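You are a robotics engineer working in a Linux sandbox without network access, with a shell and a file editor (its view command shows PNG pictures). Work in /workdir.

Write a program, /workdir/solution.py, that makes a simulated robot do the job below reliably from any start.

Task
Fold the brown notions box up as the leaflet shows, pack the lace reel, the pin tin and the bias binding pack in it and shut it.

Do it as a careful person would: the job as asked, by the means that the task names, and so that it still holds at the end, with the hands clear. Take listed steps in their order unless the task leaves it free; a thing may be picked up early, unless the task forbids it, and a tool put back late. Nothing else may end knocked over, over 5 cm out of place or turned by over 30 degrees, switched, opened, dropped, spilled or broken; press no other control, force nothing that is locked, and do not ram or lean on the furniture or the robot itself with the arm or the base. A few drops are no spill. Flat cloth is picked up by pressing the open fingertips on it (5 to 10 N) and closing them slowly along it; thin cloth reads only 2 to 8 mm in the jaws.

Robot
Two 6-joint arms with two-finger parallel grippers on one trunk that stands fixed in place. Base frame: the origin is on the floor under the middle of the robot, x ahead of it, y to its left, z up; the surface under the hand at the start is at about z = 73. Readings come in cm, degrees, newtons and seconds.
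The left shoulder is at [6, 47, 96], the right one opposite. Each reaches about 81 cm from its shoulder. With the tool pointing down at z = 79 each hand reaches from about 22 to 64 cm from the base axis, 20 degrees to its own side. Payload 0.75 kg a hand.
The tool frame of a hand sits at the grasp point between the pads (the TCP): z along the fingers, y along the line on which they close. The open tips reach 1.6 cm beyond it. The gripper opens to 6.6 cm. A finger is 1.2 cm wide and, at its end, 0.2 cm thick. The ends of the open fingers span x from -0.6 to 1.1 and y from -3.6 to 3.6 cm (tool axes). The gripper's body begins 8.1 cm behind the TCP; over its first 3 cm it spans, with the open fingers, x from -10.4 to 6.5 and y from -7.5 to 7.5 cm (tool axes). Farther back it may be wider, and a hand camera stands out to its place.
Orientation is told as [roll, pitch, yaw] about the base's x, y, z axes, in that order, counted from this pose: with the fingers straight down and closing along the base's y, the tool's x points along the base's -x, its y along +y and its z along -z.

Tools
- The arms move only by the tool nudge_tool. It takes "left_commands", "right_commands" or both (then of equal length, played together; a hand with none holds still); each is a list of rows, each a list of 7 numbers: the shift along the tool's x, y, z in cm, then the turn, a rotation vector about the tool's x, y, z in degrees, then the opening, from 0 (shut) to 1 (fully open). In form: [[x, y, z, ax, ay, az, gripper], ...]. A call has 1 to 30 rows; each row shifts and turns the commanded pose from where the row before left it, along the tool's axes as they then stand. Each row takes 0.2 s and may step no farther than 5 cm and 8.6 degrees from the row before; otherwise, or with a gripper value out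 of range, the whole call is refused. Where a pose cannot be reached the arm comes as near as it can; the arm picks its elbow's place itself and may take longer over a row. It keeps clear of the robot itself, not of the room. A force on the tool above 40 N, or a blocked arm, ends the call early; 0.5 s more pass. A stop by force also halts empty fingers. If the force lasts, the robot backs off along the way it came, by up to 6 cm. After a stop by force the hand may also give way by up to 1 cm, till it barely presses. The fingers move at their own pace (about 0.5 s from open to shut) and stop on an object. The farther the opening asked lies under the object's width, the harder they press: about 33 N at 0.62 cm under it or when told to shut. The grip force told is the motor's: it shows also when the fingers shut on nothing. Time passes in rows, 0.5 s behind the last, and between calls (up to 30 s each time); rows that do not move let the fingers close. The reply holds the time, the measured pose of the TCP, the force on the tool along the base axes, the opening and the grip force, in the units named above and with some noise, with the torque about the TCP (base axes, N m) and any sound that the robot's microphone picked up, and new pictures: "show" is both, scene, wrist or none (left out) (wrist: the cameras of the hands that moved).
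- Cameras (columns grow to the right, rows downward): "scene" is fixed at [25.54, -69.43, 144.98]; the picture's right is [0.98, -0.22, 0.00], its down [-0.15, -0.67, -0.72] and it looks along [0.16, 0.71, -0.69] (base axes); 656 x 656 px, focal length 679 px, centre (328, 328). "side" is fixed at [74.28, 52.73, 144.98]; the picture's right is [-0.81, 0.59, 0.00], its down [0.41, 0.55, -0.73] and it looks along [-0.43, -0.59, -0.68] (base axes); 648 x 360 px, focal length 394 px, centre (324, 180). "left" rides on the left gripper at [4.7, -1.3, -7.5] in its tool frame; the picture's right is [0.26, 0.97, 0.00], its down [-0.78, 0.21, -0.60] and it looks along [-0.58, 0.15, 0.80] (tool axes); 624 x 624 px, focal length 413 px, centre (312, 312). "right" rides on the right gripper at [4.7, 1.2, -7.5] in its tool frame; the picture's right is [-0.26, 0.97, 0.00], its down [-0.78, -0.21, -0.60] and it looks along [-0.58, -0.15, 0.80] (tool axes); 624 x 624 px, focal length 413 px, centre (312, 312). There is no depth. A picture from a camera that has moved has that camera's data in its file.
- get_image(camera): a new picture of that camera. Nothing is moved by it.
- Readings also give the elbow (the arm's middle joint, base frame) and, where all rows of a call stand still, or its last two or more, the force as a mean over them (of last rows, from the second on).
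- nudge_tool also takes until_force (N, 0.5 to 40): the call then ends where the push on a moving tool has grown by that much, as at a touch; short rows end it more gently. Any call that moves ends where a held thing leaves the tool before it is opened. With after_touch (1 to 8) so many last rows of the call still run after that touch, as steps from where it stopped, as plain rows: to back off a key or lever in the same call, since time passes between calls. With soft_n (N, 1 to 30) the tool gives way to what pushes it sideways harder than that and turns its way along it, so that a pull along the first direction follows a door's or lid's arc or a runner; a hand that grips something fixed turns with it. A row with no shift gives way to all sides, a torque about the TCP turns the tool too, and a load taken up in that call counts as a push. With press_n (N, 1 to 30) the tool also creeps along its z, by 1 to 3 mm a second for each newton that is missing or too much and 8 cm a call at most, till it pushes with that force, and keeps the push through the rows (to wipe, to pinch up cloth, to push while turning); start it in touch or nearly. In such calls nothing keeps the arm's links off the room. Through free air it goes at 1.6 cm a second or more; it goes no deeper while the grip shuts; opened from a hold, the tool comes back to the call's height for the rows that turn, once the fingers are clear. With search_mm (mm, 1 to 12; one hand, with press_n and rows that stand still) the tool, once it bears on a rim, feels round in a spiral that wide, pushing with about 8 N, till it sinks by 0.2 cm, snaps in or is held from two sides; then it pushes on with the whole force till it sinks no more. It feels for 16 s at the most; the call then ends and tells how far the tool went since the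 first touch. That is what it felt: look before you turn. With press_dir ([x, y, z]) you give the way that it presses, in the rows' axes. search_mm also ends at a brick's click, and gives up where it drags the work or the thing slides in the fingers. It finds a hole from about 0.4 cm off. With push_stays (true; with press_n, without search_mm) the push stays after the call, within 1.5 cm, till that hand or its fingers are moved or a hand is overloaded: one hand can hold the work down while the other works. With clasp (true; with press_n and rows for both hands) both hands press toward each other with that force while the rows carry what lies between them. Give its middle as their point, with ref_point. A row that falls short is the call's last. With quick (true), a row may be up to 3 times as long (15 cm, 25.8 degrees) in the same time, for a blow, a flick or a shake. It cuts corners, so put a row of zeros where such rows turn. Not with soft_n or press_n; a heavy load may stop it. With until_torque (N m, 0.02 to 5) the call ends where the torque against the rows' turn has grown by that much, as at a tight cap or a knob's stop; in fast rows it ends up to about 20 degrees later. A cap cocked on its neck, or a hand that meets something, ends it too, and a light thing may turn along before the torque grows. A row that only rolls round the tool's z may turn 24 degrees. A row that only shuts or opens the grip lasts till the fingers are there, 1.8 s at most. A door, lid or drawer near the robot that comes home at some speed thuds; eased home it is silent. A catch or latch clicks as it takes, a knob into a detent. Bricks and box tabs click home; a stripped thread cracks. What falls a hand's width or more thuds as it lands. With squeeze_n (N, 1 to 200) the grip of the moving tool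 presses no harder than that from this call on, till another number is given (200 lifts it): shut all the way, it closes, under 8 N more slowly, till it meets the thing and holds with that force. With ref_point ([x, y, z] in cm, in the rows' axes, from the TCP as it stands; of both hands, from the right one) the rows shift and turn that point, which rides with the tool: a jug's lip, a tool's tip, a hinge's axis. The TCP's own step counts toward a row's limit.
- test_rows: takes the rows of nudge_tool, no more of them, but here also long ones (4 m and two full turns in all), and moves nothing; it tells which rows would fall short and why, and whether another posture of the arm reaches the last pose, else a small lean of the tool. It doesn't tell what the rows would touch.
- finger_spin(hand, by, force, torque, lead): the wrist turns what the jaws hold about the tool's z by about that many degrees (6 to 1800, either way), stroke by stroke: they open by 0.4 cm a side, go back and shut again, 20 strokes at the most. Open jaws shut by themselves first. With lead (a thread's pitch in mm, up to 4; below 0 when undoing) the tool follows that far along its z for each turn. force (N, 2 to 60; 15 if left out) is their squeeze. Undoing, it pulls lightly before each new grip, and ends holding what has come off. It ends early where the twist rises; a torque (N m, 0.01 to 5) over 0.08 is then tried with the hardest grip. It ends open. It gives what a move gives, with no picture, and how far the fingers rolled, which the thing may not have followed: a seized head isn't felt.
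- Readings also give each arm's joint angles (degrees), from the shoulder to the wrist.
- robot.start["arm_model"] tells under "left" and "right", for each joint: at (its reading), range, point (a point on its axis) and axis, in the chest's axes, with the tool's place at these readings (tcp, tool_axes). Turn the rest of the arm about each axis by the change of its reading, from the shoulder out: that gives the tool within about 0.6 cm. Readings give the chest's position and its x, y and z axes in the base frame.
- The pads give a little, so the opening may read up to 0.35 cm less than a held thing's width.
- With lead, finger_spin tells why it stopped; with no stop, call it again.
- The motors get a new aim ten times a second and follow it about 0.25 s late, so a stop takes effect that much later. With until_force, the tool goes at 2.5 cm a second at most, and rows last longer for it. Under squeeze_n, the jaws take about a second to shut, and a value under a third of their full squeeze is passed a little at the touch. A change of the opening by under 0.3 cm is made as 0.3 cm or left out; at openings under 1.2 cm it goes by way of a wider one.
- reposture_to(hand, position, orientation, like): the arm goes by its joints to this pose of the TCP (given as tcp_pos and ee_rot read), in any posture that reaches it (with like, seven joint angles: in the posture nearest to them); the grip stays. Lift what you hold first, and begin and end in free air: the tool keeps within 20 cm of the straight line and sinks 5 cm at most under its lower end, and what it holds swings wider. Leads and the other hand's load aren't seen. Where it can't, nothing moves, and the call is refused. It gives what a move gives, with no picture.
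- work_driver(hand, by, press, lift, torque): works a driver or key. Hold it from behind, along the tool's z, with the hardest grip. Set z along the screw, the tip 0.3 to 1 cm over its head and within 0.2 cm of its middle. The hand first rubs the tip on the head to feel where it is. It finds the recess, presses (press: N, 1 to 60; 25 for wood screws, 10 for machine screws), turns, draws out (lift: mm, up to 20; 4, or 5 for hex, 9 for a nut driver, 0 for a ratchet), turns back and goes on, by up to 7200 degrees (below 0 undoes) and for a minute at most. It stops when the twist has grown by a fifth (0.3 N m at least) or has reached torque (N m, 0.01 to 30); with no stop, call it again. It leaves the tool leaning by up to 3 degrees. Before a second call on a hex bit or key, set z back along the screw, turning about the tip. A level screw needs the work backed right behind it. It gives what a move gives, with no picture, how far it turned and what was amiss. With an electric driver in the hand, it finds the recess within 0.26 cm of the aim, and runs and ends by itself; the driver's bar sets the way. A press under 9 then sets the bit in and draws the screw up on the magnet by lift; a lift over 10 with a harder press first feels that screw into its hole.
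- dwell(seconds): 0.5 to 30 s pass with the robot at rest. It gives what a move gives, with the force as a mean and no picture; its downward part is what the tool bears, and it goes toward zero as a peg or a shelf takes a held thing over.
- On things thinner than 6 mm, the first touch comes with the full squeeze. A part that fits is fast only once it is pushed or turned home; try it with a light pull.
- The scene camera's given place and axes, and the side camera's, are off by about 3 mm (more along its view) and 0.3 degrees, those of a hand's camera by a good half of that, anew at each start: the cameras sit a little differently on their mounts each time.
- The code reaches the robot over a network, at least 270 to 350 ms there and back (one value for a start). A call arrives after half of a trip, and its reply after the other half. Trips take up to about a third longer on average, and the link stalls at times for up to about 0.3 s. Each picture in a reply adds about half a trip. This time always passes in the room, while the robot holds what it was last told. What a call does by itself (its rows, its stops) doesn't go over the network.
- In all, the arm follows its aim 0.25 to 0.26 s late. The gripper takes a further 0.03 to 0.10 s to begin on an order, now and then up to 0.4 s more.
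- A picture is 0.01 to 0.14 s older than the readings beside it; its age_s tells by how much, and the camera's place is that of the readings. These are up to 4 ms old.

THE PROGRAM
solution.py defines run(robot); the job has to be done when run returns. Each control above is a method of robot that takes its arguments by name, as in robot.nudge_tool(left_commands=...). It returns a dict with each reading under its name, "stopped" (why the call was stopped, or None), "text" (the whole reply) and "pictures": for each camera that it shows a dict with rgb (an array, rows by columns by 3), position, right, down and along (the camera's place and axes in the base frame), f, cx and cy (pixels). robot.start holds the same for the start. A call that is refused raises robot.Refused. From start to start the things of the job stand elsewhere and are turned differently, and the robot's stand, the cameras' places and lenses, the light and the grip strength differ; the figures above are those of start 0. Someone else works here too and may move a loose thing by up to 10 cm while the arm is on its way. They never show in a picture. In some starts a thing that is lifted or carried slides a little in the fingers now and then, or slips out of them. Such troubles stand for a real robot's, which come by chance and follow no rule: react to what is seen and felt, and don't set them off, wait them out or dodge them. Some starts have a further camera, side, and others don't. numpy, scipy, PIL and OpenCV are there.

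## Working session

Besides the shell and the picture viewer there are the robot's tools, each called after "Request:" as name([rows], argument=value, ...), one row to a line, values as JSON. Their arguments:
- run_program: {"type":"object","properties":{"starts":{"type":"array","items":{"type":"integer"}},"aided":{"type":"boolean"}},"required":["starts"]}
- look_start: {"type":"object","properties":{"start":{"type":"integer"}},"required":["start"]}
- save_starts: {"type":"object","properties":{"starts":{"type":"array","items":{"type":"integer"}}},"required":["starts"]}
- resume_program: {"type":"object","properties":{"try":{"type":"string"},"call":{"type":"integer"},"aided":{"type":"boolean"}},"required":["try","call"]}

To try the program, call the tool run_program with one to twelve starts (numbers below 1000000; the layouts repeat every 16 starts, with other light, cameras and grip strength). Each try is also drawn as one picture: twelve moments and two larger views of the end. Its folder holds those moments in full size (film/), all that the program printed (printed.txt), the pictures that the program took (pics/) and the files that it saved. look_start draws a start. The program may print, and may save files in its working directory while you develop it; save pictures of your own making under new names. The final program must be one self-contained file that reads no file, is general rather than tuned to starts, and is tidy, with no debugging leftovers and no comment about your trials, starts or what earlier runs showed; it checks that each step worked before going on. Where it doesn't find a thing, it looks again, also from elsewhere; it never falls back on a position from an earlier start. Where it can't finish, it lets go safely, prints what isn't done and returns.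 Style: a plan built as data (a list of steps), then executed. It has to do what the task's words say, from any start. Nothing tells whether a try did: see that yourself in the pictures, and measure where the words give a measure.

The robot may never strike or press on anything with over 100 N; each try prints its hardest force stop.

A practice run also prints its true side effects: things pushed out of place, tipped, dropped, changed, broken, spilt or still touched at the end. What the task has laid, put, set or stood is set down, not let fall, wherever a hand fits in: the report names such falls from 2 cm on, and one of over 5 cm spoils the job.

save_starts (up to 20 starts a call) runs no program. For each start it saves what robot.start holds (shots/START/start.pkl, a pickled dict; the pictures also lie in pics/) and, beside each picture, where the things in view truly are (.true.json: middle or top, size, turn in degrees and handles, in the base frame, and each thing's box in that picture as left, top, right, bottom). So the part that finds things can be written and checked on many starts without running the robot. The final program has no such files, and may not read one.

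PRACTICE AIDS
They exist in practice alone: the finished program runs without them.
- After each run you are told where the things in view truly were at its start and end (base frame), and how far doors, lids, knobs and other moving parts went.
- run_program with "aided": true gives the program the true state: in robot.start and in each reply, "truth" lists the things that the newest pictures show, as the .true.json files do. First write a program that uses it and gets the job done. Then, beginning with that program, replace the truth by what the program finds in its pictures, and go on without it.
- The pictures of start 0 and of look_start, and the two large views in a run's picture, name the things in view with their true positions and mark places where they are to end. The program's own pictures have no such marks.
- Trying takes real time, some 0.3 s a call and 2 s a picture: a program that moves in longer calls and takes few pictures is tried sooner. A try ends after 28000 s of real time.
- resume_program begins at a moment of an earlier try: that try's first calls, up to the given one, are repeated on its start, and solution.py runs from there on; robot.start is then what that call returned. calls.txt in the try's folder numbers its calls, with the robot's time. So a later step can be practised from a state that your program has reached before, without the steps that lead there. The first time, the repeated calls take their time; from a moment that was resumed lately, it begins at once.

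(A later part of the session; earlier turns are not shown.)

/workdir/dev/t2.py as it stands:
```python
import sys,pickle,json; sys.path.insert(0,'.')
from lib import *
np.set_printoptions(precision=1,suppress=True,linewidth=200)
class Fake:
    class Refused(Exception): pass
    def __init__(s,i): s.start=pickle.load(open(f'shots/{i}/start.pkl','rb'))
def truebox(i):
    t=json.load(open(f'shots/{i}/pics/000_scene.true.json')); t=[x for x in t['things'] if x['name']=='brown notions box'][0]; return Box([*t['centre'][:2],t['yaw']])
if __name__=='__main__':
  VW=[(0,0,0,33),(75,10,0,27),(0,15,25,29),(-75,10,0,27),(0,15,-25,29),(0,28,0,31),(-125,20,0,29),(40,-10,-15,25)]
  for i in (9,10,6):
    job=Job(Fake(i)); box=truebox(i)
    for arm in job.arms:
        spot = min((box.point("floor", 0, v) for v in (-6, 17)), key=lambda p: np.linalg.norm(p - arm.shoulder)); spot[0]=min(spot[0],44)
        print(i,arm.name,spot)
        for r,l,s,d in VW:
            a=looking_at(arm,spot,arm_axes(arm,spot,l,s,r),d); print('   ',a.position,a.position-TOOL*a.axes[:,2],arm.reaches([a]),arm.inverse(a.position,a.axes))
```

```bash
cd /workdir; cat src/80_lid.py src/85_shut.py src/60_goods.py
```

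```text
# ---------------------------------------------------------------------------------- back wall, wings and flap

TAPER = 18.0  # the angle between the side of a finger and its axis


def square_ear(job, name):
    hold_lid(job)
    sweep_ear(job, job.front, name)
    job.creased.add(name)
    look(job, job.front, job.box.outside(name, 3), name, distance=24)


def seize_wall(job, spot, force):
    """Take the locked front wall by its middle, bring the box to a spot and hold it down."""
    arm = job.front
    if arm not in job.holding:
        look(job, arm, job.box.point("floor", 0, -4), distance=24, height=84)
        aim = gripping_wall(job, "middle")
        arm.travel(aim.opened(4), 84)
        arm.go(*[aim] * 5, squeeze_n=200)
        if not 0.6 < arm.width < 1.3:
            raise Trouble("the front wall is not between the fingers")
        job.holding[arm] = "middle"
    shove(job, spot, force)


def inspect_lid(job, *names, swing=35):
    arm, point = job.back, job.box.outside("lid", 8)
    look(job, arm, point, *names, axes=arm_axes(arm, point, 10), distance=27, height=HIGH, swing=swing)


def raise_back_wall(job):
    """Tip the box forward so that the lid leaves the table, get under the lid and push the back wall upright."""
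    seize_wall(job, LID_STATION, 0)
    arm, box, grip = job.back, job.box, job.front.aim()
    pivot, axes = box.point("floor", 0, -7.05, -SKIN), leaning(box.place[2] - 90, 55)

    def tipped(angle):
        rotation = turn(box.across * angle)
        return grip._replace(position=pivot + rotation @ (grip.position - pivot), axes=rotation @ grip.axes)

    def lifting(wall, lid=0.0, gap=0.0):
        return fingertip(box.bent({"back wall": wall, "lid": lid}).outside("flap", 2, gap), axes, corner=-0.6).opened(3)

    first = box["back wall"]
    under, tilt = lifting(max(18, first - 10)), max(0, 18 - first)
    arm.travel(under.shifted(6 * box.backward), 82 if first < 10 else HIGH)
    job.front.go(tipped(tilt / 2), tipped(tilt))
    arm.go(under)
    job.link.move({arm: [lifting(32), lifting(40), lifting(48)],
                   job.front: [tipped(tilt * 0.6), tipped(0), tipped(0).against(8 * UP)]}, step=1.5)
    arm.go(*(lifting(wall, 8) for wall in range(50, 91, 10)), *[lifting(90, 14)] * 2,
           *map(lifting, range(85, 34, -10)), lifting(35, gap=1.5), lifting(35, gap=1.5).shifted(7 * box.backward), step=1.8)
    job.box = box.bent({"back wall": sprung_back(86)})
    inspect_lid(job, "back wall", "lid", swing=45)


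class Wing:
    """The back hand at work on a wing of the raised lid, with one edge of its fingers along the crease."""

    def __init__(self, box, name):
        self.origin = box.point("lid", PANELS[name].hinge[0], 20.4)
        self.outward, self.up, self.along = box.hinge(name)[1], box.normal("lid"), -box.frame("lid")[0][:, 1]

    def ray(self, angle):
        return self.outward * cos(angle) + self.up * sin(angle)

    def aim(self, angle, distance, taper, sense, width):
        axes = tool_axes(self.along * cos(taper) + self.ray(angle) * sin(taper), sense * self.ray(angle + 90))
        return fingertip(self.origin + distance * self.ray(angle), axes).opened(width)

    def holding(self, sense, angle, width=0.0):
        return self.aim(angle, 2.7, -TAPER, sense, width)

    def pinching(self, sense, angle, play=0.0):
        """The jaws across the wing and the lid, both from outside."""
        half = 90 - angle / 2
        return self.aim(180 - half, 3.1 * cos(half) - 0.63, TAPER, sense, 6.2 * sin(half) + 0.3 + play)

    def drawn_back(self, aim):
        return aim.shifted(-10 * self.along)


def easier_sense(arm, plan):
    """Which way round the jaws go through a plan with the least twist of the wrist."""
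    senses = [sense for sense in (1, -1) if arm.reaches(plan(sense))]
    if not senses:
        raise Trouble(f"the work is out of the {arm.name} hand's reach")
    return min(senses, key=lambda sense: max(abs(arm.inverse(*aim[:2])[5]) for aim in plan(sense)))


def turn_wing(job, arm, name):
    """Take a wing by its faces and turn it past upright."""
    wing, angles = Wing(job.box, name), np.linspace(job.box[name], 116, 16)
    holding = partial(wing.holding, easier_sense(arm, lambda sense: [wing.holding(sense, angle) for angle in angles]))
    arm.travel(wing.drawn_back(holding(angles[0], 4)), HIGH)
    arm.go(*[holding(angles[0], 4)] * 2, *[holding(angles[0])] * 4, *map(holding, angles), holding(angles[-1]),
           spin=8, squeeze_n=200)
    arm.go(*map(holding, np.linspace(angles[-1], 62, 8)), *[holding(62, 2.5)] * 3, wing.drawn_back(holding(62, 2.5)), spin=8)
    job.box = job.box.bent({name: sprung_back(angles[-1] - 3)})


def flatten_wing(job, arm, name):
    """Squeeze a half raised wing flat on to the lid, so that it springs back to about square."""
    wing, angles = Wing(job.box, name), np.linspace(job.box[name], 180, 20)
    pinching = partial(wing.pinching, easier_sense(arm, lambda sense: [wing.pinching(sense, angle) for angle in angles]))
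    arm.travel(wing.drawn_back(pinching(angles[0]).opened(OPEN)), HIGH)
    arm.go(*[pinching(angles[0]).opened(OPEN)] * 2)
    arm.go(*(pinching(angle, -0.2) for angle in angles), *[pinching(180).opened(0)] * 3, squeeze_n=200)
    arm.go(*map(pinching, np.linspace(175, 85, 13)), *[pinching(85, 1.6)] * 2, wing.drawn_back(pinching(85, 1.6)))
    job.box = job.box.bent({name: sprung_back(172)})


def fold_wing(job, name):
    seize_wall(job, NEAR_WING_STATION if job.box.hinge(name)[1][0] < 0 else LID_STATION, 16)
    (turn_wing if job.box[name] < 48 else flatten_wing)(job, job.back, name)
    inspect_lid(job, "back wall", "lid", name, swing=40)


def fold_flap(job):
    """Take the flap by its faces and bend it square; half sprung back, it will hold the shut lid."""
    seize_wall(job, LID_STATION, 8)
    arm, box = job.back, job.box
    wall, first = box["back wall"], box["flap"]

    def holding(share, flap, width=0.0):
        bent = box.bent({"back wall": wall + share * (20 - box["lid"] - wall), "flap": flap})
        axes = tool_axes(-bent.frame("flap")[0][:, 1], sense * bent.normal("flap"))
        return fingertip(bent.outside("flap", 1.6, -SKIN), axes).opened(width)

    sense = -job.way
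    start, last = holding(0, first, 4), holding(0.2, 48, 2.5)
    arm.travel(start.shifted(-6 * start.axes[:, 2]), HIGH)
    arm.go(start, start, *[holding(0, first)] * 4,
           *(holding(share, first + share * (96 - first)) for share in np.linspace(0, 1, 13)), holding(1, 96), spin=8, squeeze_n=200)
    arm.go(*(holding(0.2 + 0.8 * share, 50 + 46 * share) for share in np.linspace(1, 0, 7)), *[last] * 3,
           last.shifted(-5 * last.axes[:, 2]), spin=8)
    job.box = box.bent({"flap": sprung_back(94)})
    inspect_lid(job, "back wall", "lid", "flap", swing=40)


# ---------------------------------------------------------------------------------- packing and shutting

def inspect_inside(job, arm, *names):
    """Look down into the box and note where the named goods lie on its floor."""
    point = job.box.point("floor", 0, 0)
    rest(job, job.other(arm))
    view = look(job, arm, point + 5 * heading(bearing(arm, point)), distance=30, height=HIGH)
    for name in names:
        place = spot_packed(GOODS[name], view, job.box)
        if place is not None:
            job.packed[name] = place
            job.goods.pop(name, None)


def stand_box(job):
    rest(job, job.back)
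    seize_wall(job, LAST_STATION, 0)
    release_wall(job)
    inspect_inside(job, job.front)


def is_ready(job):
    return not job.holding and stands_at(job, job.station(LAST_STATION), 1.3)


def pack(job, name):
    """Take a thing from the table, or from where it has fallen in the box, and set it in its place."""
    if not is_ready(job):
        stand_box(job)
    for arm in job.arms:
        if name not in job.goods and name not in job.packed:
            inspect_inside(job, arm, name)
    if name in job.packed:
        if is_packed(job, name):
            return
        grasp = choose_grasp(job, name)
        rest(job, job.other(grasp.arm))
        grasp.arm.travel(gripping(grasp).raised(7), HIGH)
        del job.packed[name]
        take(job, grasp)
    else:
        pick_up(job, name, True)
    job.placed.discard(name)
    goal = in_slot(job.grasp, job.box)
    if goal.skew or goal.lean > 15 or not feasible(goal):
        return park(job)
    from_behind = (job.grasp.foot - job.box.point("floor", 0, 7)) @ job.box.backward > 0
    set_down(job, goal, job.box.outside("flap", 4)[2] + 3 if from_behind else TABLE + 8)
    job.placed.add(name)
    inspect_inside(job, goal.arm, name, *job.packed)


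def is_packed(job, name):
    """Whether a thing was seen in the box, and either lies where it was set or cannot be taken again."""
    if name not in job.packed:
        return False
    off = np.linalg.norm(job.packed[name][:2] - job.box.point("floor", *GOODS[name].slot)[:2])
    return name in job.placed and off < 1.2 or choose_grasp(job, name) is None


class Shutting:
    """The aims of both hands while they shut the lid."""

    def __init__(self, job):
        self.box, self.front, self.back = job.box, job.front, job.back

    def anchor(self, v, height=0.0, force=0.0):
        """The front hand, lying low, with its open fingers on the wall top."""
        return fingertip(self.box.point("floor", 0, v, 4.85 + height), leaning(self.box.place[2] + 90, 63),
                         corner=0.6, force=force * UP).opened(4)

    def on_lid(self, wall, lid, lean, distance, gap, width, rear, force):
        axes = leaning(self.box.place[2] - 90, lean) @ turn(-90 * self.back.side * UP)
        point = self.box.bent({"back wall": wall, "lid": lid}).outside("lid", distance, gap)
        return fingertip(point, axes, width, rear * np.sign(axes[:, 1] @ self.box.backward), force=force)

    def raising(self, wall, lid, distance=10.5, gap=0.2, width=0.0, force=0.0):
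        """The back hand with its upper finger behind the lid."""
        slope = max(0, 63 - wall - lid)
        push = -force * self.box.bent({"back wall": wall, "lid": lid}).normal("lid")
        return self.on_lid(wall, lid, 50, distance, gap + 2.3 * sin(slope) / cos(slope), width, -1, push)

    def lowering(self, lid, down=0.0, forward=0.0, gap=0.0):
        """The back hand with both open fingertips on the lid; the rear one, by the hinge, holds the box down."""
        return self.on_lid(90, lid, 90 - lid, 0.7, gap, OPEN, 1, down * UP + forward * self.box.backward)

    def tucking(self, lid, flap, force=0.0, gap=0.0):
        """The front hand with the back of its shut fingers against the edge of the flap."""
        box = self.box.bent({"back wall": 90, "lid": lid, "flap": flap})
        edge, slope = box.outside("flap", 3.9), np.clip(lid + flap - 165, -20, 5)
        drop = min(2, edge[2] - TABLE - 5.55)
        tip = edge - drop * UP + (drop * sin(slope) / cos(slope) - 0.2 - gap) * box.backward
        axes = leaning(box.place[2] + 90, slope + 23 + 0.7 * (lid - 64)) @ turn(-90 * self.front.side * UP)
        return fingertip(tip, axes).against(-force * (cos(slope + 20) * box.backward + sin(slope + 20) * UP), edge)


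def tuck_flap(job):
    """Bring the lid down with one hand while the other first holds the box and then tucks the flap in."""
    front, back = job.front, job.back
    rest(job, front)
    inspect_lid(job, "back wall", "lid", "flap", swing=20)
    inspect_inside(job, front)
    aims, (wall, lid, flap) = Shutting(job), (job.box[name] for name in ("back wall", "lid", "flap"))
    front.travel(aims.anchor(-6, 3), 84)
    front.go(aims.anchor(-6, 0.5), aims.anchor(-6), aims.anchor(-6, force=16), step=1)
    start = aims.raising(wall, lid, gap=1.2)
    back.travel(start.shifted(-6 * start.axes[:, 2]), HIGH)
    job.box = job.box.bent({"back wall": 42, "lid": 35, "flap": 55})
    back.go(start, *(aims.raising(angle, lid, force=1) for angle in np.linspace(wall + 5, 90, 7)),
            *(aims.raising(90, max(lid, angle), distance, width=width, force=2)
              for angle, distance, width in ((0, 10.5, 0), (12, 9.5, 3), (24, 8.3, OPEN), (36, 7.3, OPEN))))
    back.go(aims.lowering(max(lid, 45), 2, 2), aims.lowering(53, 2, 2), aims.lowering(61, 3, 2), aims.lowering(61, 12, 3))
    front.go(aims.anchor(-6), aims.anchor(-6.2, 0.6), aims.anchor(-9, 0.6), aims.anchor(-13, 1))
    back.go(aims.lowering(64, 15, 3))
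    front.go(aims.anchor(-14, 2.5))
    front.travel(aims.tucking(64, flap, gap=3.5), TABLE + 6)
    front.go(*[aims.tucking(64, flap, gap=0.7)] * 4)
    # each stage: lid, flap and push for the front hand; lid and forward push for the back hand
    stages = [(64, flap + 6, 1.5, 64, 3), (64, 70, 3.5, 64, 4), (64, 85, 5.5, 64, 5), (64, 100, 6.5, 64, 5),
              (65, 108, 6.5, 65, 5), (69, 107, 6.5, 70, 5), (72, 105, 6.5, 76, 5)]
    job.link.move({front: [aims.tucking(*stage[:3]) for stage in stages],
                   back: [aims.lowering(stage[3], 15, stage[4]) for stage in stages]}, step=0.5)
    job.link.move({front: [aims.tucking(72, 105, gap=0.5), aims.tucking(72, 105, gap=5).raised(0.6)],
                   back: [aims.lowering(77, 15, 3), aims.lowering(78, 15, 2)]})


def shut_lid(job):
    """Tuck the flap in, unless it is in already, and press the lid home."""
    if job.box["lid"] > 20:
        rest(job, *job.arms)
        inspect_shut(job)
        if is_shut(job):
            return
    front, back, ajar = job.front, job.back, job.box["back wall"] > 75
    if not is_ready(job) and not ajar:
        stand_box(job)
    if ajar:
        rest(job, front)
        back.travel(Shutting(job).lowering(78, gap=3), HIGH)
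        back.go(Shutting(job).lowering(78), Shutting(job).lowering(80, 15, 2), step=1)
    else:
        tuck_flap(job)
    aims = Shutting(job)
    back.go(aims.lowering(85, 15, 1), aims.lowering(92, 15), step=1)
    back.go(aims.lowering(92), aims.lowering(90, gap=2), aims.lowering(90, gap=6))
    rest(job, back)
    inspect_shut(job)


def inspect_shut(job):
    """Look from the front, where a lid that stands ajar or has sprung open shows best."""
    arm, point = job.front, job.box.point("floor", 0, 0, 4)
    arm.travel(looking_at(arm, point, leaning(job.box.place[2] + 90, 25), 30), HIGH)
    view = arm.picture()
    states = [job.box.bent(dict(zip(("back wall", "lid", "flap"), angles)))
              for angles in ((88, 92, 87), (87, 78, 95), (42, 35, 55), (42, 10, 48))]
    job.box = max(states, key=lambda box: box_agreement(fit_box(box, [view], bend=0), [view]) @ [1, -0.4])
    look(job, arm, point, "back wall", "lid", axes=arm.aim().axes, distance=30, height=HIGH, swing=25)


def is_shut(job):
    return job.box["back wall"] > 80 and job.box["back wall"] + job.box["lid"] > 175


# ---------------------------------------------------------------------------------- handling the goods

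LID_STATION, NEAR_WING_STATION, LAST_STATION = (38.0, -6.5, 0), (39.0, -9.0, -14), (38.0, 0.0, 0)
GRIP_DEPTH = 1.2

Grasp = namedtuple("Grasp", "name arm foot direction skew lean width")


def gripping(grasp):
    """The aim that has the jaws across a thing that stands on the foot point; the tool leans in a direction."""
    name, _, foot, direction, _, lean, width = grasp
    point = foot + (GOODS[name].height - GRIP_DEPTH + 0.6 * sin(lean)) * UP + 0.5 * sin(lean) * heading(direction)
    return fingertip(point, leaning(direction, lean)).opened(width)


def room_for_hand(aim, points):
    """How far the nearest of some points is from the fingers and the gripper's body."""
    x, y, z = ((points - aim.position) @ aim.axes).T
    depth = TIP - z
    taper = np.clip(depth, 0, 6.5)
    fingers = np.max([np.abs(x) - 0.6 - 0.33 * taper, np.abs(y) - aim.width / 2 - 0.2 - 0.43 * taper, -depth], 0)
    body = np.max([np.abs(x + 2.5) - 9.2, np.abs(y) - 7.7, 9 - depth], 0)
    return np.minimum(fingers, body).min(initial=9)


def in_slot(grasp, box):
    """The same grasp with the thing at its place in the box."""
    good = GOODS[grasp.name]
    direction = wrap(2 * box.place[2]) / 2 - 90 * grasp.arm.side * is_round(good) + grasp.skew
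    return grasp._replace(foot=box.point("floor", *good.slot, SKIN), direction=direction)


def feasible(grasp):
    return grasp.arm.reaches([gripping(grasp), gripping(grasp).raised(6)], 58)


def choose_grasp(job, name, packing=True):
    """The most upright grasp within reach that keeps the hand clear of the box and the other goods, or None."""
    good, places, last = GOODS[name], job.goods | job.packed, job.box.moved(job.station(LAST_STATION))
    place, inside, options = places[name], name in job.packed, []
    foot = np.array([*place[:2], TABLE + 2 * SKIN * inside])
    card = edge_points(job.box, np.arange(len(EDGE_PANEL)), np.zeros(len(EDGE_PANEL)))
    obstacles = np.vstack([card[card[:, 2] > TABLE + 1]] + [
        rims(GOODS[key], other[None])[0][0] + GOODS[key].height * UP for key, other in places.items() if key != name])
    for arm in job.arms:
        radial = bearing(arm, foot)
        ways = ([(radial + swing, 0) for swing in range(-90, 91, 10)] if is_round(good)
                else itertools.product((place[2], place[2] + 180), (0,) if packing else (0, -10, 10, -20, 20)))
        for (direction, skew), lean in itertools.product(ways, range(0, 20 if packing else 50, 5)):
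            grasp = Grasp(name, arm, foot, direction + skew, skew, lean, good.width + 0.9 if inside else OPEN)
            aim = gripping(grasp)
            room = room_for_hand(aim, obstacles)
            if room > -0.4 and feasible(grasp) and (not packing or feasible(in_slot(grasp, last))):
                options.append((abs(lean - 10) + 3 * abs(skew) + abs(wrap(direction - radial)) / 30
                                + 20 * max(0, 1.2 - room) + arm.stretch(aim) / 10, grasp))
    return min(options, key=lambda option: option[0])[1] if options else None


def pick_up(job, name, packing):
    """Look at a thing on the table from close by, until it is where it was last seen, and take it."""
    good = GOODS[name]
    for _ in range(4):
        if name not in job.goods:
            survey(job)
        grasp = (choose_grasp(job, name, packing) or choose_grasp(job, name, False)) if name in job.goods else None
        expected = job.goods.pop(name, None)
        if grasp is None:
            raise Trouble(f"the {name} is not found within reach")
        arm = grasp.arm
        rest(job, job.other(arm))
        arm.travel(looking_at(arm, grasp.foot + good.height * UP, gripping(grasp).axes, 18), HIGH if packing else 82)
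        place = spot_good(good, arm.picture())
        if place is not None:
            turned = 0 if is_round(good) else wrap(2 * (place[2] - expected[2])) / 2
            if np.linalg.norm((place - expected)[:2]) < 2 and abs(turned) < 17:
                return take(job, grasp._replace(foot=np.array([*place[:2], TABLE]), direction=grasp.direction + turned))
            job.goods[name] = place
    raise Trouble(f"the {name} does not stay where it was seen")


def take(job, grasp):
    arm, aim = grasp.arm, gripping(grasp)
    arm.go(aim.raised(4), aim, step=2)
    job.grasp = grasp
    arm.go(*[aim.opened(0)] * 7, squeeze_n=10)
    arm.go(aim.opened(0).raised(2))
    if abs(arm.width - GOODS[grasp.name].width) > 0.6 + abs(grasp.skew) / 40:
        raise Trouble(f"the {grasp.name} is not properly in the hand")


def set_down(job, goal, height):
    """Carry the thing over, lower it to where the goal grasp has it, and let go."""
    name, arm, foot = goal[:3]
    aim = gripping(goal).opened(0)
    arm.travel(aim.raised(min(6.5, height - foot[2])), height)
    if arm.width > 1:
        arm.go(aim.raised(1.5), step=2)
    if arm.width < 1:
        raise Trouble(f"the {name} has slipped from the hand")
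    arm.go(aim.raised(0.5), aim)
    free, job.grasp = aim.opened(min(OPEN, arm.width + 0.8)), None
    arm.go(*[free] * 3, free.raised(1.5), free.raised(6.5), step=2)


def put_back(job):
    """Set a thing that is still in the hand down where it was taken from."""
    for _ in range(3):
        if job.grasp and job.grasp.arm.width > 1:
            arm, foot = job.grasp.arm, job.grasp.foot
            near = np.linalg.norm((arm.pose().position - foot)[:2]) < 3
            with suppress(Trouble):
                rest(job, job.other(arm))
                set_down(job, job.grasp, TABLE + 2 if near else HIGH)
    job.grasp = None


def clearance(job, points):
    """How far points of the table are from all ground that the box will cover."""
    first, last = job.box.moved(job.front_station), job.box.moved(job.station(LAST_STATION))
    sliding = [*job.box.footprint(), *first.footprint(), first.point("floor", 0, -19)[:2]]
    packing = [last.point("floor", u, v) for u in (-12.5, 12.5) for v in (-12, 28)]
    return np.minimum(outside(sliding, points), outside(packing, points))


def in_the_way(job, name):
    """Whether a thing lies where the box has to go, or too far off to be packed from there."""
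    return (name not in job.goods or clearance(job, [job.goods[name][:2]])[0] < radius(GOODS[name]) + 1.5
            or choose_grasp(job, name) is None)


def parked(job, grasp):
    """The same grasp with the thing on the nearest bare spot that is clear of the box's way and easy to reach."""
    size, table, arm = radius(GOODS[grasp.name]), job.table, grasp.arm
    reach = np.linalg.norm(table - arm.shoulder[:2], axis=1)
    disc = (np.linalg.norm(grid(span(9, 1), span(9, 1)), axis=1) <= size + 1.5).sum()
    bare = cKDTree(table).query_ball_point(table, size + 1.5, return_length=True) / disc
    room = np.min([np.linalg.norm(table - other[:2], axis=1) - radius(GOODS[key]) - size
                   for key, other in job.goods.items()] + [np.full(len(table), 9.0)], 0)
    cost = (np.linalg.norm(table - grasp.foot[:2], axis=1) + 300 * (1 - bare) + 20 * np.maximum(0, 3 - room)
            + 20 * np.maximum(0, size + 2.5 - clearance(job, table)) + 20 * np.maximum(0, reach - 57))
    for spot in table[np.argsort(cost)]:
        goal = grasp._replace(foot=np.array([*spot, TABLE]), direction=bearing(arm, spot) + grasp.skew)
        if feasible(goal):
            return goal
    raise Trouble(f"there is no room for the {grasp.name}")


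def park(job):
    goal = parked(job, job.grasp)
    name, arm, spot = goal[:3]
    set_down(job, goal, HIGH if job.box["back wall"] > 10 else 79)
    arm.travel(looking_at(arm, spot, arm.aim().axes, 20))
    place = spot_good(GOODS[name], arm.picture())
    if place is not None:
        job.goods[name] = place


def move_aside(job, name):
    if name not in job.goods:
        return survey(job)
    pick_up(job, name, False)
    park(job)
```

```bash
cd /workdir; cat dev/dry.py; cat dev/hand.py; for s in 0 13; do grep -n "refused" runs/108_start$s/printed.txt | head -3; done
```

```text
# python3 -m dev.dry [layouts]: run the plan on an ideal robot with ideal vision
from dev.hand import *
import lib,json,glob,pickle,sys,traceback
class Ref(Exception): pass
class Ideal:
    Refused=Ref
    def __init__(s,st):
        s.start=pickle.load(open(f'shots/{st}/start.pkl','rb')); s.r={k:v for k,v in s.start.items() if k!='pictures'}; s.t=0; s.job=None; s.C={}; s.worst={}; s.tag=''
    def put(s,a,p,R,w):
        q=a.inverse(p,R,a.joints())
        if q is None: print('   unreachable command',s.tag,a.name,p); return
        j=s.job; lo=0
        if j.grasp and j.grasp.arm is a: lo=GOODS[j.grasp.name].width
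        elif a is j.front and j.box['front wall']>30 and (a in j.holding or s.tag.startswith(('roll','fold the back','stand','crease the r','crease the l','crease the f'))): lo=.84
        s.r.update({f'{a.name}_tcp_pos':p,f'{a.name}_ee_rot':Rotation.from_matrix(R@FINGERS_DOWN).as_euler('xyz',degrees=True),f'{a.name}_joint angles':np.insert(q*a.signs,2,0),f'{a.name}_width':max(w,lo),f'{a.name}_ft_force':a.load[:3]})
        j.link.readings.update(s.r)
    def out(s): return dict(s.r,stopped=None,text='',time_s=s.t,heard='click' if s.tag.startswith('lock') else None)
    def check(s):
        A=[Aim(*a.read_pose(),a.width,None) for a in s.job.arms]
        if np.linalg.norm(A[0].position-A[1].position)<42:
            g=gap(A[0],1,A[1],-1)
            if g[0]<s.worst.get(s.tag,(2.5,))[0]: s.worst[s.tag]=g
    def nudge_tool(s,**k):
        n=len(k.get('left_commands') or k['right_commands']); C={a:a.read_pose() for a in s.job.arms}; C.update(getattr(s,'C',{}))
        for i in range(n):
            for a in s.job.arms:
                if f'{a.name}_commands' in k:
                    r=k[f'{a.name}_commands'][i]; p,R=C[a]; C[a]=p+R@r[:3],R@turn(r[3:6]); s.put(a,*C[a],r[6]*OPEN)
            if CHECK and i%2==0: s.check()
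        for a in s.job.arms:
            if f'{a.name}_commands' in k: s.put(a,*a.forward(a.target),a.opening)
        s.C=C; s.t+=.2*n+.9; return s.out()
    def reposture_to(s,hand,position,orientation,like):
        a=s.job.arms[hand=='right']; R=Rotation.from_euler('xyz',orientation,degrees=True).as_matrix()@FINGERS_DOWN; s.C[a]=np.array(position),R; s.put(a,*s.C[a],a.opening); s.t+=1.5; return s.out()
CHECK='-c' in sys.argv
for st in [int(x) for x in sys.argv[1:] if x[0]!='-'] or range(16):
    T={}
    for f in glob.glob(f'shots/{st}/pics/*.true.json'):
        t=json.load(open(f)); t=t.get('things',t) if isinstance(t,dict) else t
        T.update({x['name']:x for x in t})
    R=Ideal(st); job=R.job=Job(R); b=T['brown notions box']; true={n:np.array([*T[n]['centre'][:2],T[n]['yaw']]) for n in GOODS}
    nameof=lambda g:[n for n in GOODS if GOODS[n].colour==g.colour][0]
    Arm.picture=lambda s:None; Link.fixed_views=lambda s:[]
    lib.find_blank=lambda v:Box([*b['centre'][:2],b['yaw']]); job.box=lib.find_blank(0); lib.fit_calibration=lambda box,*a:box; lib.fits=lambda *a:True; lib.see=lambda *a,**k:True
    lib.spot_good=lambda g,v:true[nameof(g)].copy(); lib.spot_packed=lambda g,v,bx:true[nameof(g)].copy() if nameof(g) in job.placed else None
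    lib.bare_table=lambda v,p:np.load(f'tmp/table_{st}.npy') if glob.glob(f'tmp/table_{st}.npy') else (p[:,0]>29)&(p[:,0]<68)&(np.abs(p[:,1])<(47 if st!=6 else 55))&((p[:,1]<32)|(st!=6))
    lib.fit_box=lambda b,*a,**k:b; lib.box_agreement=lambda b,*a:np.array([b['lid'],0.])
    sd=lib.__dict__.setdefault('_sd',lib.set_down)
    def set_down(job,goal,h): sd(job,goal,h); R.tag[0]=='g' and print(goal.name[:4],goal.foot[:2],'clear %.1f'%(clearance(job,[goal.foot])[0]-radius(GOODS[goal.name])),end='; '); true[goal.name]=np.array([*goal.foot[:2],goal.direction-goal.skew])
    lib.set_down=set_down
    co=lib.__dict__.setdefault('_co',lib.carry_out)
    def carry(job,step): R.tag=step.title; return co(job,step)
    lib.carry_out=carry
    print(st,end=' ')
    try: lib.execute(job,PLAN)
    except Exception: traceback.print_exc(limit=-3)
    print('   t=%.0f'%R.t,R.worst or '')
import sys; sys.path.insert(0,'.'); sys.path.insert(0,'dev')
from lib import *
from t2 import Fake
np.set_printoptions(precision=1,suppress=True,linewidth=220)
def blk(x0,x1,y0,y1,d0,d1,s=.7):
    L=lambda a,b:np.linspace(a,b,max(2,int(abs(b-a)/s)+1))
    return grid(L(x0,x1),L(y0,y1),TIP-L(d0,d1))
def hand(w,side):
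    P={}
    P['finger']=np.vstack([blk(-.6-.33*min(d,6.7),.6+.33*min(d,6.7),f*w/2,f*(w/2+.2+.43*min(d,6)),d,d) for d in np.arange(0,9.4,.5) for f in(-1,1)])
    P['plate']=blk(-3,3,-7.7,7.7,9.3,11.8)
    P['cube']=blk(3,6.6,-1.3*side-1.3,-1.3*side+1.3,9,11.3)
    P['d405']=np.vstack([blk(-11.7,-6,-2.3,2.3,11.3,15.8),blk(-6,-3,-2,2,12,16)])
    P['wrist']=blk(-3.2,3.2,-3.2,3.2,11.8,24,1)
    return P
def cloud(aim,side): return {k:aim.position+v@aim.axes.T for k,v in hand(aim.width,side).items()}
def gap(a,sa,b,sb):
    A,B=cloud(a,sa),cloud(b,sb); T={k:cKDTree(v) for k,v in B.items()}
    return min((round(float(T[m].query(A[k])[0].min()),1),k,m) for k in A for m in B)
def panels(box,s=.4):
    o={}
    for n,p in PANELS.items():
        lo,hi=p.outline.min(0),p.outline.max(0); g=grid(np.linspace(lo[0],hi[0],int((hi[0]-lo[0])/s)+2),np.linspace(lo[1],hi[1],int((hi[1]-lo[1])/s)+2))
        g=g[outside(p.outline,g)<=.01]; R,t=box.frame(n); o[n]=t+np.c_[g,np.zeros(len(g))]@R.T
    return o
def boxgap(a,side,box,skip=()):
    A=cloud(a,side); B={k:cKDTree(v) for k,v in panels(box).items()}
    r=sorted((round(float(B[m].query(A[k])[0].min())-.15,1),k,m) for k in A for m in B if (k,m) not in skip)
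    r+=[(round(float(v[:,2].min())-TABLE,1),k,'table') for k,v in A.items() if k!='finger']
    return sorted(r)[:3]
def mkjob(place,angles):
    j=Job(Fake(0)); j.box=Box(place,angles); return j
FRONT={'left side':88,'right side':88,'left front ear':90,'right front ear':90,'left back ear':82,'right back ear':82,'front wall':90,'wall top':71,'inner wall':109}
```

```bash
cd /workdir; for s in 0 13; do echo == $s; cut -c1-230 runs/108_start$s/printed.txt | head -40; done
```

```text
== 0
0:find the blank #42 t=74 [ 43.9  -9.6 -12.2] [-0.4 -0.1 -0.2]
42:find the goods #56 t=100 [ 43.9  -9.6 -12.2] [-0.4 -0.1 -0.2]
56:get the lace reel out of t #69 t=120 [ 43.9  -9.6 -12.2] [-0.4 -0.1 -0.2]
69:get the pin tin out of the #84 t=145 [ 43.9  -9.6 -12.2] [-0.4 -0.1 -0.2]
84:get the bias binding pack  #99 t=174 [ 43.9  -9.6 -12.2] [-0.4 -0.1 -0.2]
99:lay the blank ready #108 t=195 [ 38.5 -13.2  -3.6] [-0.4 -0.  -0.6]
108:lay the blank ready #115 t=210 [ 37.5 -14.   -1.1] [-0.5 -0.  -0.1]
115:fold the right side up #134 t=245 [ 37.6 -14.1  -1.2] [-0.4  0.  -0.2]
134:fold the right side up #151 t=275 [ 37.4 -14.1  -1.7] [-0.4 -0.  -0.7] RS=20/19
151:fold the right side up #162 t=296 [ 37.4 -14.1  -1.7] [-0.3 -0.  -0.7] RS=28/28
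162:fold the right side up #169 t=313 [ 37.2 -14.3  -2.5] [-0.3  0.1 -0.5] RS=67/67
169:fold the right side up #177 t=330 [ 36.7 -14.4  -3.5] [-0.4 -0.  -0.5] RS=79/80
   #183 right hand out of reach, approached as far as the arm can: row 2 (row 2: the arm would meet the robot's body; 
177:fold the left side up #183 t=340 [ 36.7 -14.4  -3.4] [-0.4 -0.  -0.4]
fold the left side up: an arm fell short of its aim
   #192 right hand out of reach, approached as far as the arm can: row 2 (row 2: the arm would meet the robot's body; 
186:fold the left side up #192 t=354 [ 36.7 -14.4  -3.4] [-0.4 -0.  -0.4]
fold the left side up: an arm fell short of its aim
   #201 right hand out of reach, approached as far as the arm can: row 2 (row 2: the arm would meet the robot's body; 
195:fold the left side up #201 t=368 [ 36.7 -14.4  -3.4] [-0.4 -0.  -0.4]
fold the left side up: an arm fell short of its aim
   #210 right hand out of reach, approached as far as the arm can: row 2 (row 2: the arm would meet the robot's body; 
204:fold the left side up #210 t=383 [ 36.7 -14.4  -3.4] [-0.4 -0.  -0.4]
fold the left side up: an arm fell short of its aim
   #219 right hand out of reach, approached as far as the arm can: row 2 (row 2: the arm would meet the robot's body; 
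213:fold the left side up #219 t=397 [ 36.6 -14.5  -3.4] [-0.5 -0.1 -0.4]
fold the left side up: an arm fell short of its aim
   #228 right hand out of reach, approached as far as the arm can: row 2 (row 2: the arm would meet the robot's body; 
222:fold the left side up #228 t=412 [ 36.6 -14.4  -3.4] [-0.5 -0.  -0.4]
fold the left side up: an arm fell short of its aim
   #237 right hand out of reach, approached as far as the arm can: row 2 (row 2: the arm would meet the robot's body; 
231:fold the left side up #237 t=426 [ 36.7 -14.4  -3.4] [-0.4 -0.  -0.4]
fold the left side up: an arm fell short of its aim
   #246 right hand out of reach, approached as far as the arm can: row 2 (row 2: the arm would meet the robot's body; 
240:fold the left side up #246 t=440 [ 36.7 -14.4  -3.4] [-0.4 -0.  -0.4]
fold the left side up: an arm fell short of its aim
   #255 right hand out of reach, approached as far as the arm can: row 2 (row 2: the arm would meet the robot's body; 
249:fold the left side up #255 t=455 [ 36.7 -14.5  -3.4] [-0.4 -0.1 -0.4]
fold the left side up: an arm fell short of its aim
Not done: fold the left side up; fold the right front ear in; fold the left front ear in; fold the right back ear in; fold the left back ear in; lift the inner wall; fold the front wall up; crease the wall top; roll the inner wall
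== 13
0:find the blank #42 t=72 [37.7 -3.9 35. ] [-0.4  0.4 -0. ]
42:find the goods #55 t=95 [37.7 -3.9 35. ] [-0.4  0.4 -0. ]
55:get the pin tin out of the #68 t=117 [37.7 -3.9 35. ] [-0.4  0.4 -0. ]
68:get the bias binding pack  #75 t=135 [37.7 -3.9 35. ] [-0.4  0.4 -0. ]
get the bias binding pack out of the way: the bias binding pack is not properly in the hand
78:get the bias binding pack  #92 t=164 [37.7 -3.9 35. ] [-0.4  0.4 -0. ]
92:get the bias binding pack  #105 t=189 [37.7 -3.9 35. ] [-0.4  0.4 -0. ]
   #109 left hand out of reach, approached as far as the arm can: row 16 (row 16: the arm would meet the robot's body;
105:lay the blank ready #109 t=198 [37.7 -3.9 35. ] [-0.4  0.4 -0. ]
lay the blank ready: an arm fell short of its aim
   #118 left hand out of reach, approached as far as the arm can: row 2 (row 2: the arm would meet the robot's body; s
113:lay the blank ready #118 t=218 [37.7 -3.9 35. ] [-0.4  0.4 -0. ]
lay the blank ready: an arm fell short of its aim
   #119 left hand out of reach, approached as far as the arm can: row 7 (row 7: the arm would meet the robot's body; s
   #129 left hand out of reach, approached as far as the arm can: row 3 (row 3: the arm would meet the robot's body; s
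124:lay the blank ready #129 t=239 [37.8 -3.7 35. ] [-0.4  0.4  0. ]
lay the blank ready: an arm fell short of its aim
   #130 left hand out of reach, approached as far as the arm can: row 7 (row 7: the arm would meet the robot's body; s
   #140 left hand out of reach, approached as far as the arm can: row 3 (row 3: the arm would meet the robot's body; s
135:lay the blank ready #140 t=261 [37.8 -3.7 34.9] [-0.4  0.4 -0.1]
lay the blank ready: an arm fell short of its aim
   #141 left hand out of reach, approached as far as the arm can: row 7 (row 7: the arm would meet the robot's body; s
   #151 left hand out of reach, approached as far as the arm can: row 2 (row 2: the arm would meet the robot's body; s
146:lay the blank ready #151 t=283 [37.8 -3.8 34.8] [-0.3  0.3  0.8]
lay the blank ready: an arm fell short of its aim
   #152 left hand out of reach, approached as far as the arm can: row 7 (row 7: the arm would meet the robot's body; s
Not done: lay the blank ready; fold the right side up; fold the left side up; fold the right front ear in; fold the left front ear in; fold the right back ear in; fold the left back ear in; lift the inner wall; fold the front wall
```

```bash
cd /workdir; for s in 6 11; do echo == $s; cut -c1-200 runs/108_start$s/printed.txt | head -60; done
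```

```text
== 6
0:find the blank #42 t=72 [ 43.3 -15.8 163. ] [-0.2 -0.4  0. ]
42:find the goods #56 t=97 [ 43.3 -15.8 163. ] [-0.2 -0.4  0. ]
56:get the bias binding pack  #69 t=119 [ 43.3 -15.8 163. ] [-0.2 -0.4  0. ]
69:lay the blank ready #78 t=140 [ 39.7   8.6 178.7] [-0.1 -0.3 -1.3]
78:lay the blank ready #85 t=155 [ 38.1  10.8 180.3] [-0.  -0.3 -0.7]
85:fold the right side up #104 t=188 [ 38.2  10.9 180.4] [-0.  -0.3 -0.6] RS=21/20
104:fold the right side up #115 t=209 [ 38.2  10.9 180.4] [-0.1 -0.3 -0.6] RS=36/34
115:fold the right side up #122 t=225 [ 38.2  11.1 180.7] [-0.  -0.3 -0.3] RS=67/67
122:fold the right side up #130 t=241 [ 38.3  11.1 180.4] [ 0.  -0.2 -0.6] RS=80/79 RF=-6/-6 RB=-6/-6
130:fold the left side up #147 t=270 [ 38.2  11.1 180.6] [ 0.  -0.3 -0.4] LS=22/19
147:fold the left side up #158 t=291 [ 37.8  11.2 181.6] [ 0.  -0.3 -0.4] LS=26/24
158:fold the left side up #165 t=307 [ 37.7  11.2 181.8] [-0.  -0.3 -0.2] LS=69/68
165:fold the left side up #173 t=324 [ 37.6  11.2 182. ] [ 0.  -0.3 -1. ] LS=82/81 LF=-5/-5 LB=-5
173:fold the right front ear i #180 t=347 [ 37.5  11.3 182.1] [-0.  -0.3 -0.9] RF=80/80
180:fold the left front ear in #186 t=365 [ 37.5  11.3 182.4] [ 0.  -0.3 -0.6] LF=79/79
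186:fold the right back ear in #193 t=387 [ 37.4  11.2 182.5] [ 0.  -0.4 -0.5] RB=83/83
193:fold the left back ear in #200 t=413 [ 37.3  11.3 182.9] [ 0.1 -0.4 -1.1] LB=82/83
200:lift the inner wall #216 t=444 [ 37.2  11.3 183.1] [ 0.  -0.4  0.1] IW=13/13
216:lift the inner wall #227 t=465 [ 37.2  11.3 183. ] [-0.  -0.4  0. ] IW=28/24!
227:fold the front wall up #235 t=486 [ 37.4  11.3 182.8] [-0.  -0.3 -0.2] FW=41/39 IW=31/31
235:crease the wall top #242 t=505 [ 37.4  11.3 182.6] [-0.1 -0.3 -0.4] FW=35/36 WT=35/34 IW=25/25
242:roll the inner wall over #263 t=544 [ 37.4  11.3 182.6] 
roll the inner wall over: the inner wall does not pass the ears
265:roll the inner wall over #286 t=587 [ 37.4  11.3 182.6] 
roll the inner wall over: the inner wall does not pass the ears
288:roll the inner wall over #309 t=631 [ 37.4  11.3 182.6] 
roll the inner wall over: the inner wall does not pass the ears
311:roll the inner wall over #332 t=675 [ 37.4  11.3 182.6] 
roll the inner wall over: the inner wall does not pass the ears
Not done: roll the inner wall over; lock the tabs; set the right back ear square; set the left back ear square; fold the back wall up; crease the right wing; crease the left wing; crease the flap; sta
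== 11
0:find the blank #42 t=72 [ 41.8   4.2 -34.3] [ 0.3 -0.4 -0.3]
42:find the goods #56 t=96 [ 41.8   4.2 -34.3] [ 0.3 -0.4 -0.3]
56:get the pin tin out of the #69 t=116 [ 41.8   4.2 -34.3] [ 0.3 -0.4 -0.3]
   #78 stopped in row 1 (left hand): the held thing left the tool; the commanded pose is now the measured one
69:get the bias binding pack  #80 t=140 [ 41.8   4.2 -34.3] [ 0.3 -0.4 -0.3]
get the bias binding pack out of the way: the bias binding pack has slipped from the hand
85:get the bias binding pack  #99 t=169 [ 41.8   4.2 -34.3] [ 0.3 -0.4 -0.3]
99:lay the blank ready #108 t=191 [ 37.7 -10.3  -9.4] [ 0.1 -0.4 -0.4]
108:lay the blank ready #115 t=208 [ 37.7 -13.5  -2.6] [ 0.1 -0.4  0.4]
115:fold the right side up #135 t=244 [ 37.8 -13.7  -2.9] [ 0.2 -0.4  0.1] RS=21/18
135:fold the right side up #147 t=265 [ 37.5 -13.7  -3.8] [ 0.3 -0.4  0.2] RS=26/24
147:fold the right side up #154 t=282 [ 37.3 -13.8  -4.1] [ 0.2 -0.4 -0.1] RS=68/68
154:fold the right side up #162 t=298 [ 37.1 -13.8  -4.6] [ 0.2 -0.4 -0.6] RS=80/80 RB=-5/-4
162:fold the left side up #175 t=321 [ 37.3 -13.7  -4.1] [ 0.1 -0.3 -0.1] LS=12/5!
175:fold the left side up #186 t=341 [ 37.6 -13.6  -3.6] [ 0.2 -0.3 -0.6] LS=23/21
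186:fold the left side up #198 t=363 [ 38.5 -13.5  -1.7] [ 0.1 -0.4 -0.7] LS=29/28
198:fold the left side up #205 t=380 [ 38.5 -13.5  -1.8] [ 0.3 -0.3  0.2] LS=67/68 LF=3/-1!
205:fold the left side up #213 t=396 [ 38.6 -13.5  -1.6] [ 0.2 -0.4 -0.6] LS=80/80 LF=-5/-6 LB=-6
213:fold the right front ear i #219 t=412 [ 38.5 -13.5  -1.5] [ 0.1 -0.3 -0.5] RF=79/79
219:fold the left front ear in #225 t=433 [ 38.  -13.6  -2.6] [ 0.1 -0.3 -0.6] LF=79/80
225:fold the right back ear in #232 t=459 [ 37.8 -13.8  -3.4] [ 0.2 -0.4 -0.4] RB=81/81
232:fold the left back ear in #239 t=482 [ 37.2 -13.8  -4.5] [ 0.2 -0.3 -0.5] LB=83/83
239:lift the inner wall #255 t=511 [ 37.2 -13.8  -4.5] [ 0.2 -0.3 -0.5] IW=9/11
255:lift the inner wall #266 t=531 [ 37.2 -13.8  -4.6] [ 0.1 -0.3 -0.6] IW=22/21
266:lift the inner wall #277 t=552 [ 37.2 -13.8  -4.5] [ 0.1 -0.3 -0.5] IW=34/32
277:fold the front wall up #285 t=572 [ 37.2 -13.8  -4.5] [ 0.1 -0.3 -0.5] LS=81/78! FW=39/39
285:crease the wall top #292 t=590 [ 37.  -13.9  -4.2] [-0.  -0.4 -0.2] WT=39/38 IW=23/26
292:roll the inner wall over #306 t=620 [ 37.  -13.9  -4.2]  LS=89 RS=89 LF=89 RF=89 FW=90 WT=70 IW=110
   #319 stopped in row 9 (left hand): the force on the tool passed its limit at 40 N (the readings are from after the 
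306:lock the tabs #319 t=647 [38.1 -7.  -0.5] [-0.2 -0.6 -0.5]
lock the tabs: stopped in row 9 (left hand): the force on the tool passed its limit at 40 N (the readings are from after the stop); the commanded pose is now the measured one
   #321 stopped in row 3 (left hand): the force on the tool passed its limit at 40 N (the readings are from after the 
   #323 stopped in row 5 (left hand): the force on the tool passed its limit at 40 N (the readings are from after the 
323:lock the tabs #343 t=682 [38.6 -6.5  1.2] [ 0.5 -1.   1.2] WT=71/67!
343:lock the tabs #361 t=709 [38.7 -6.7  0.8] [ 0.4 -1.   0.8]
Not done: lock the tabs; set the right back ear square; set the left back ear square; fold the back wall up; crease the right wing; crease the left wing; crease the flap; stand the box ready for packi
```

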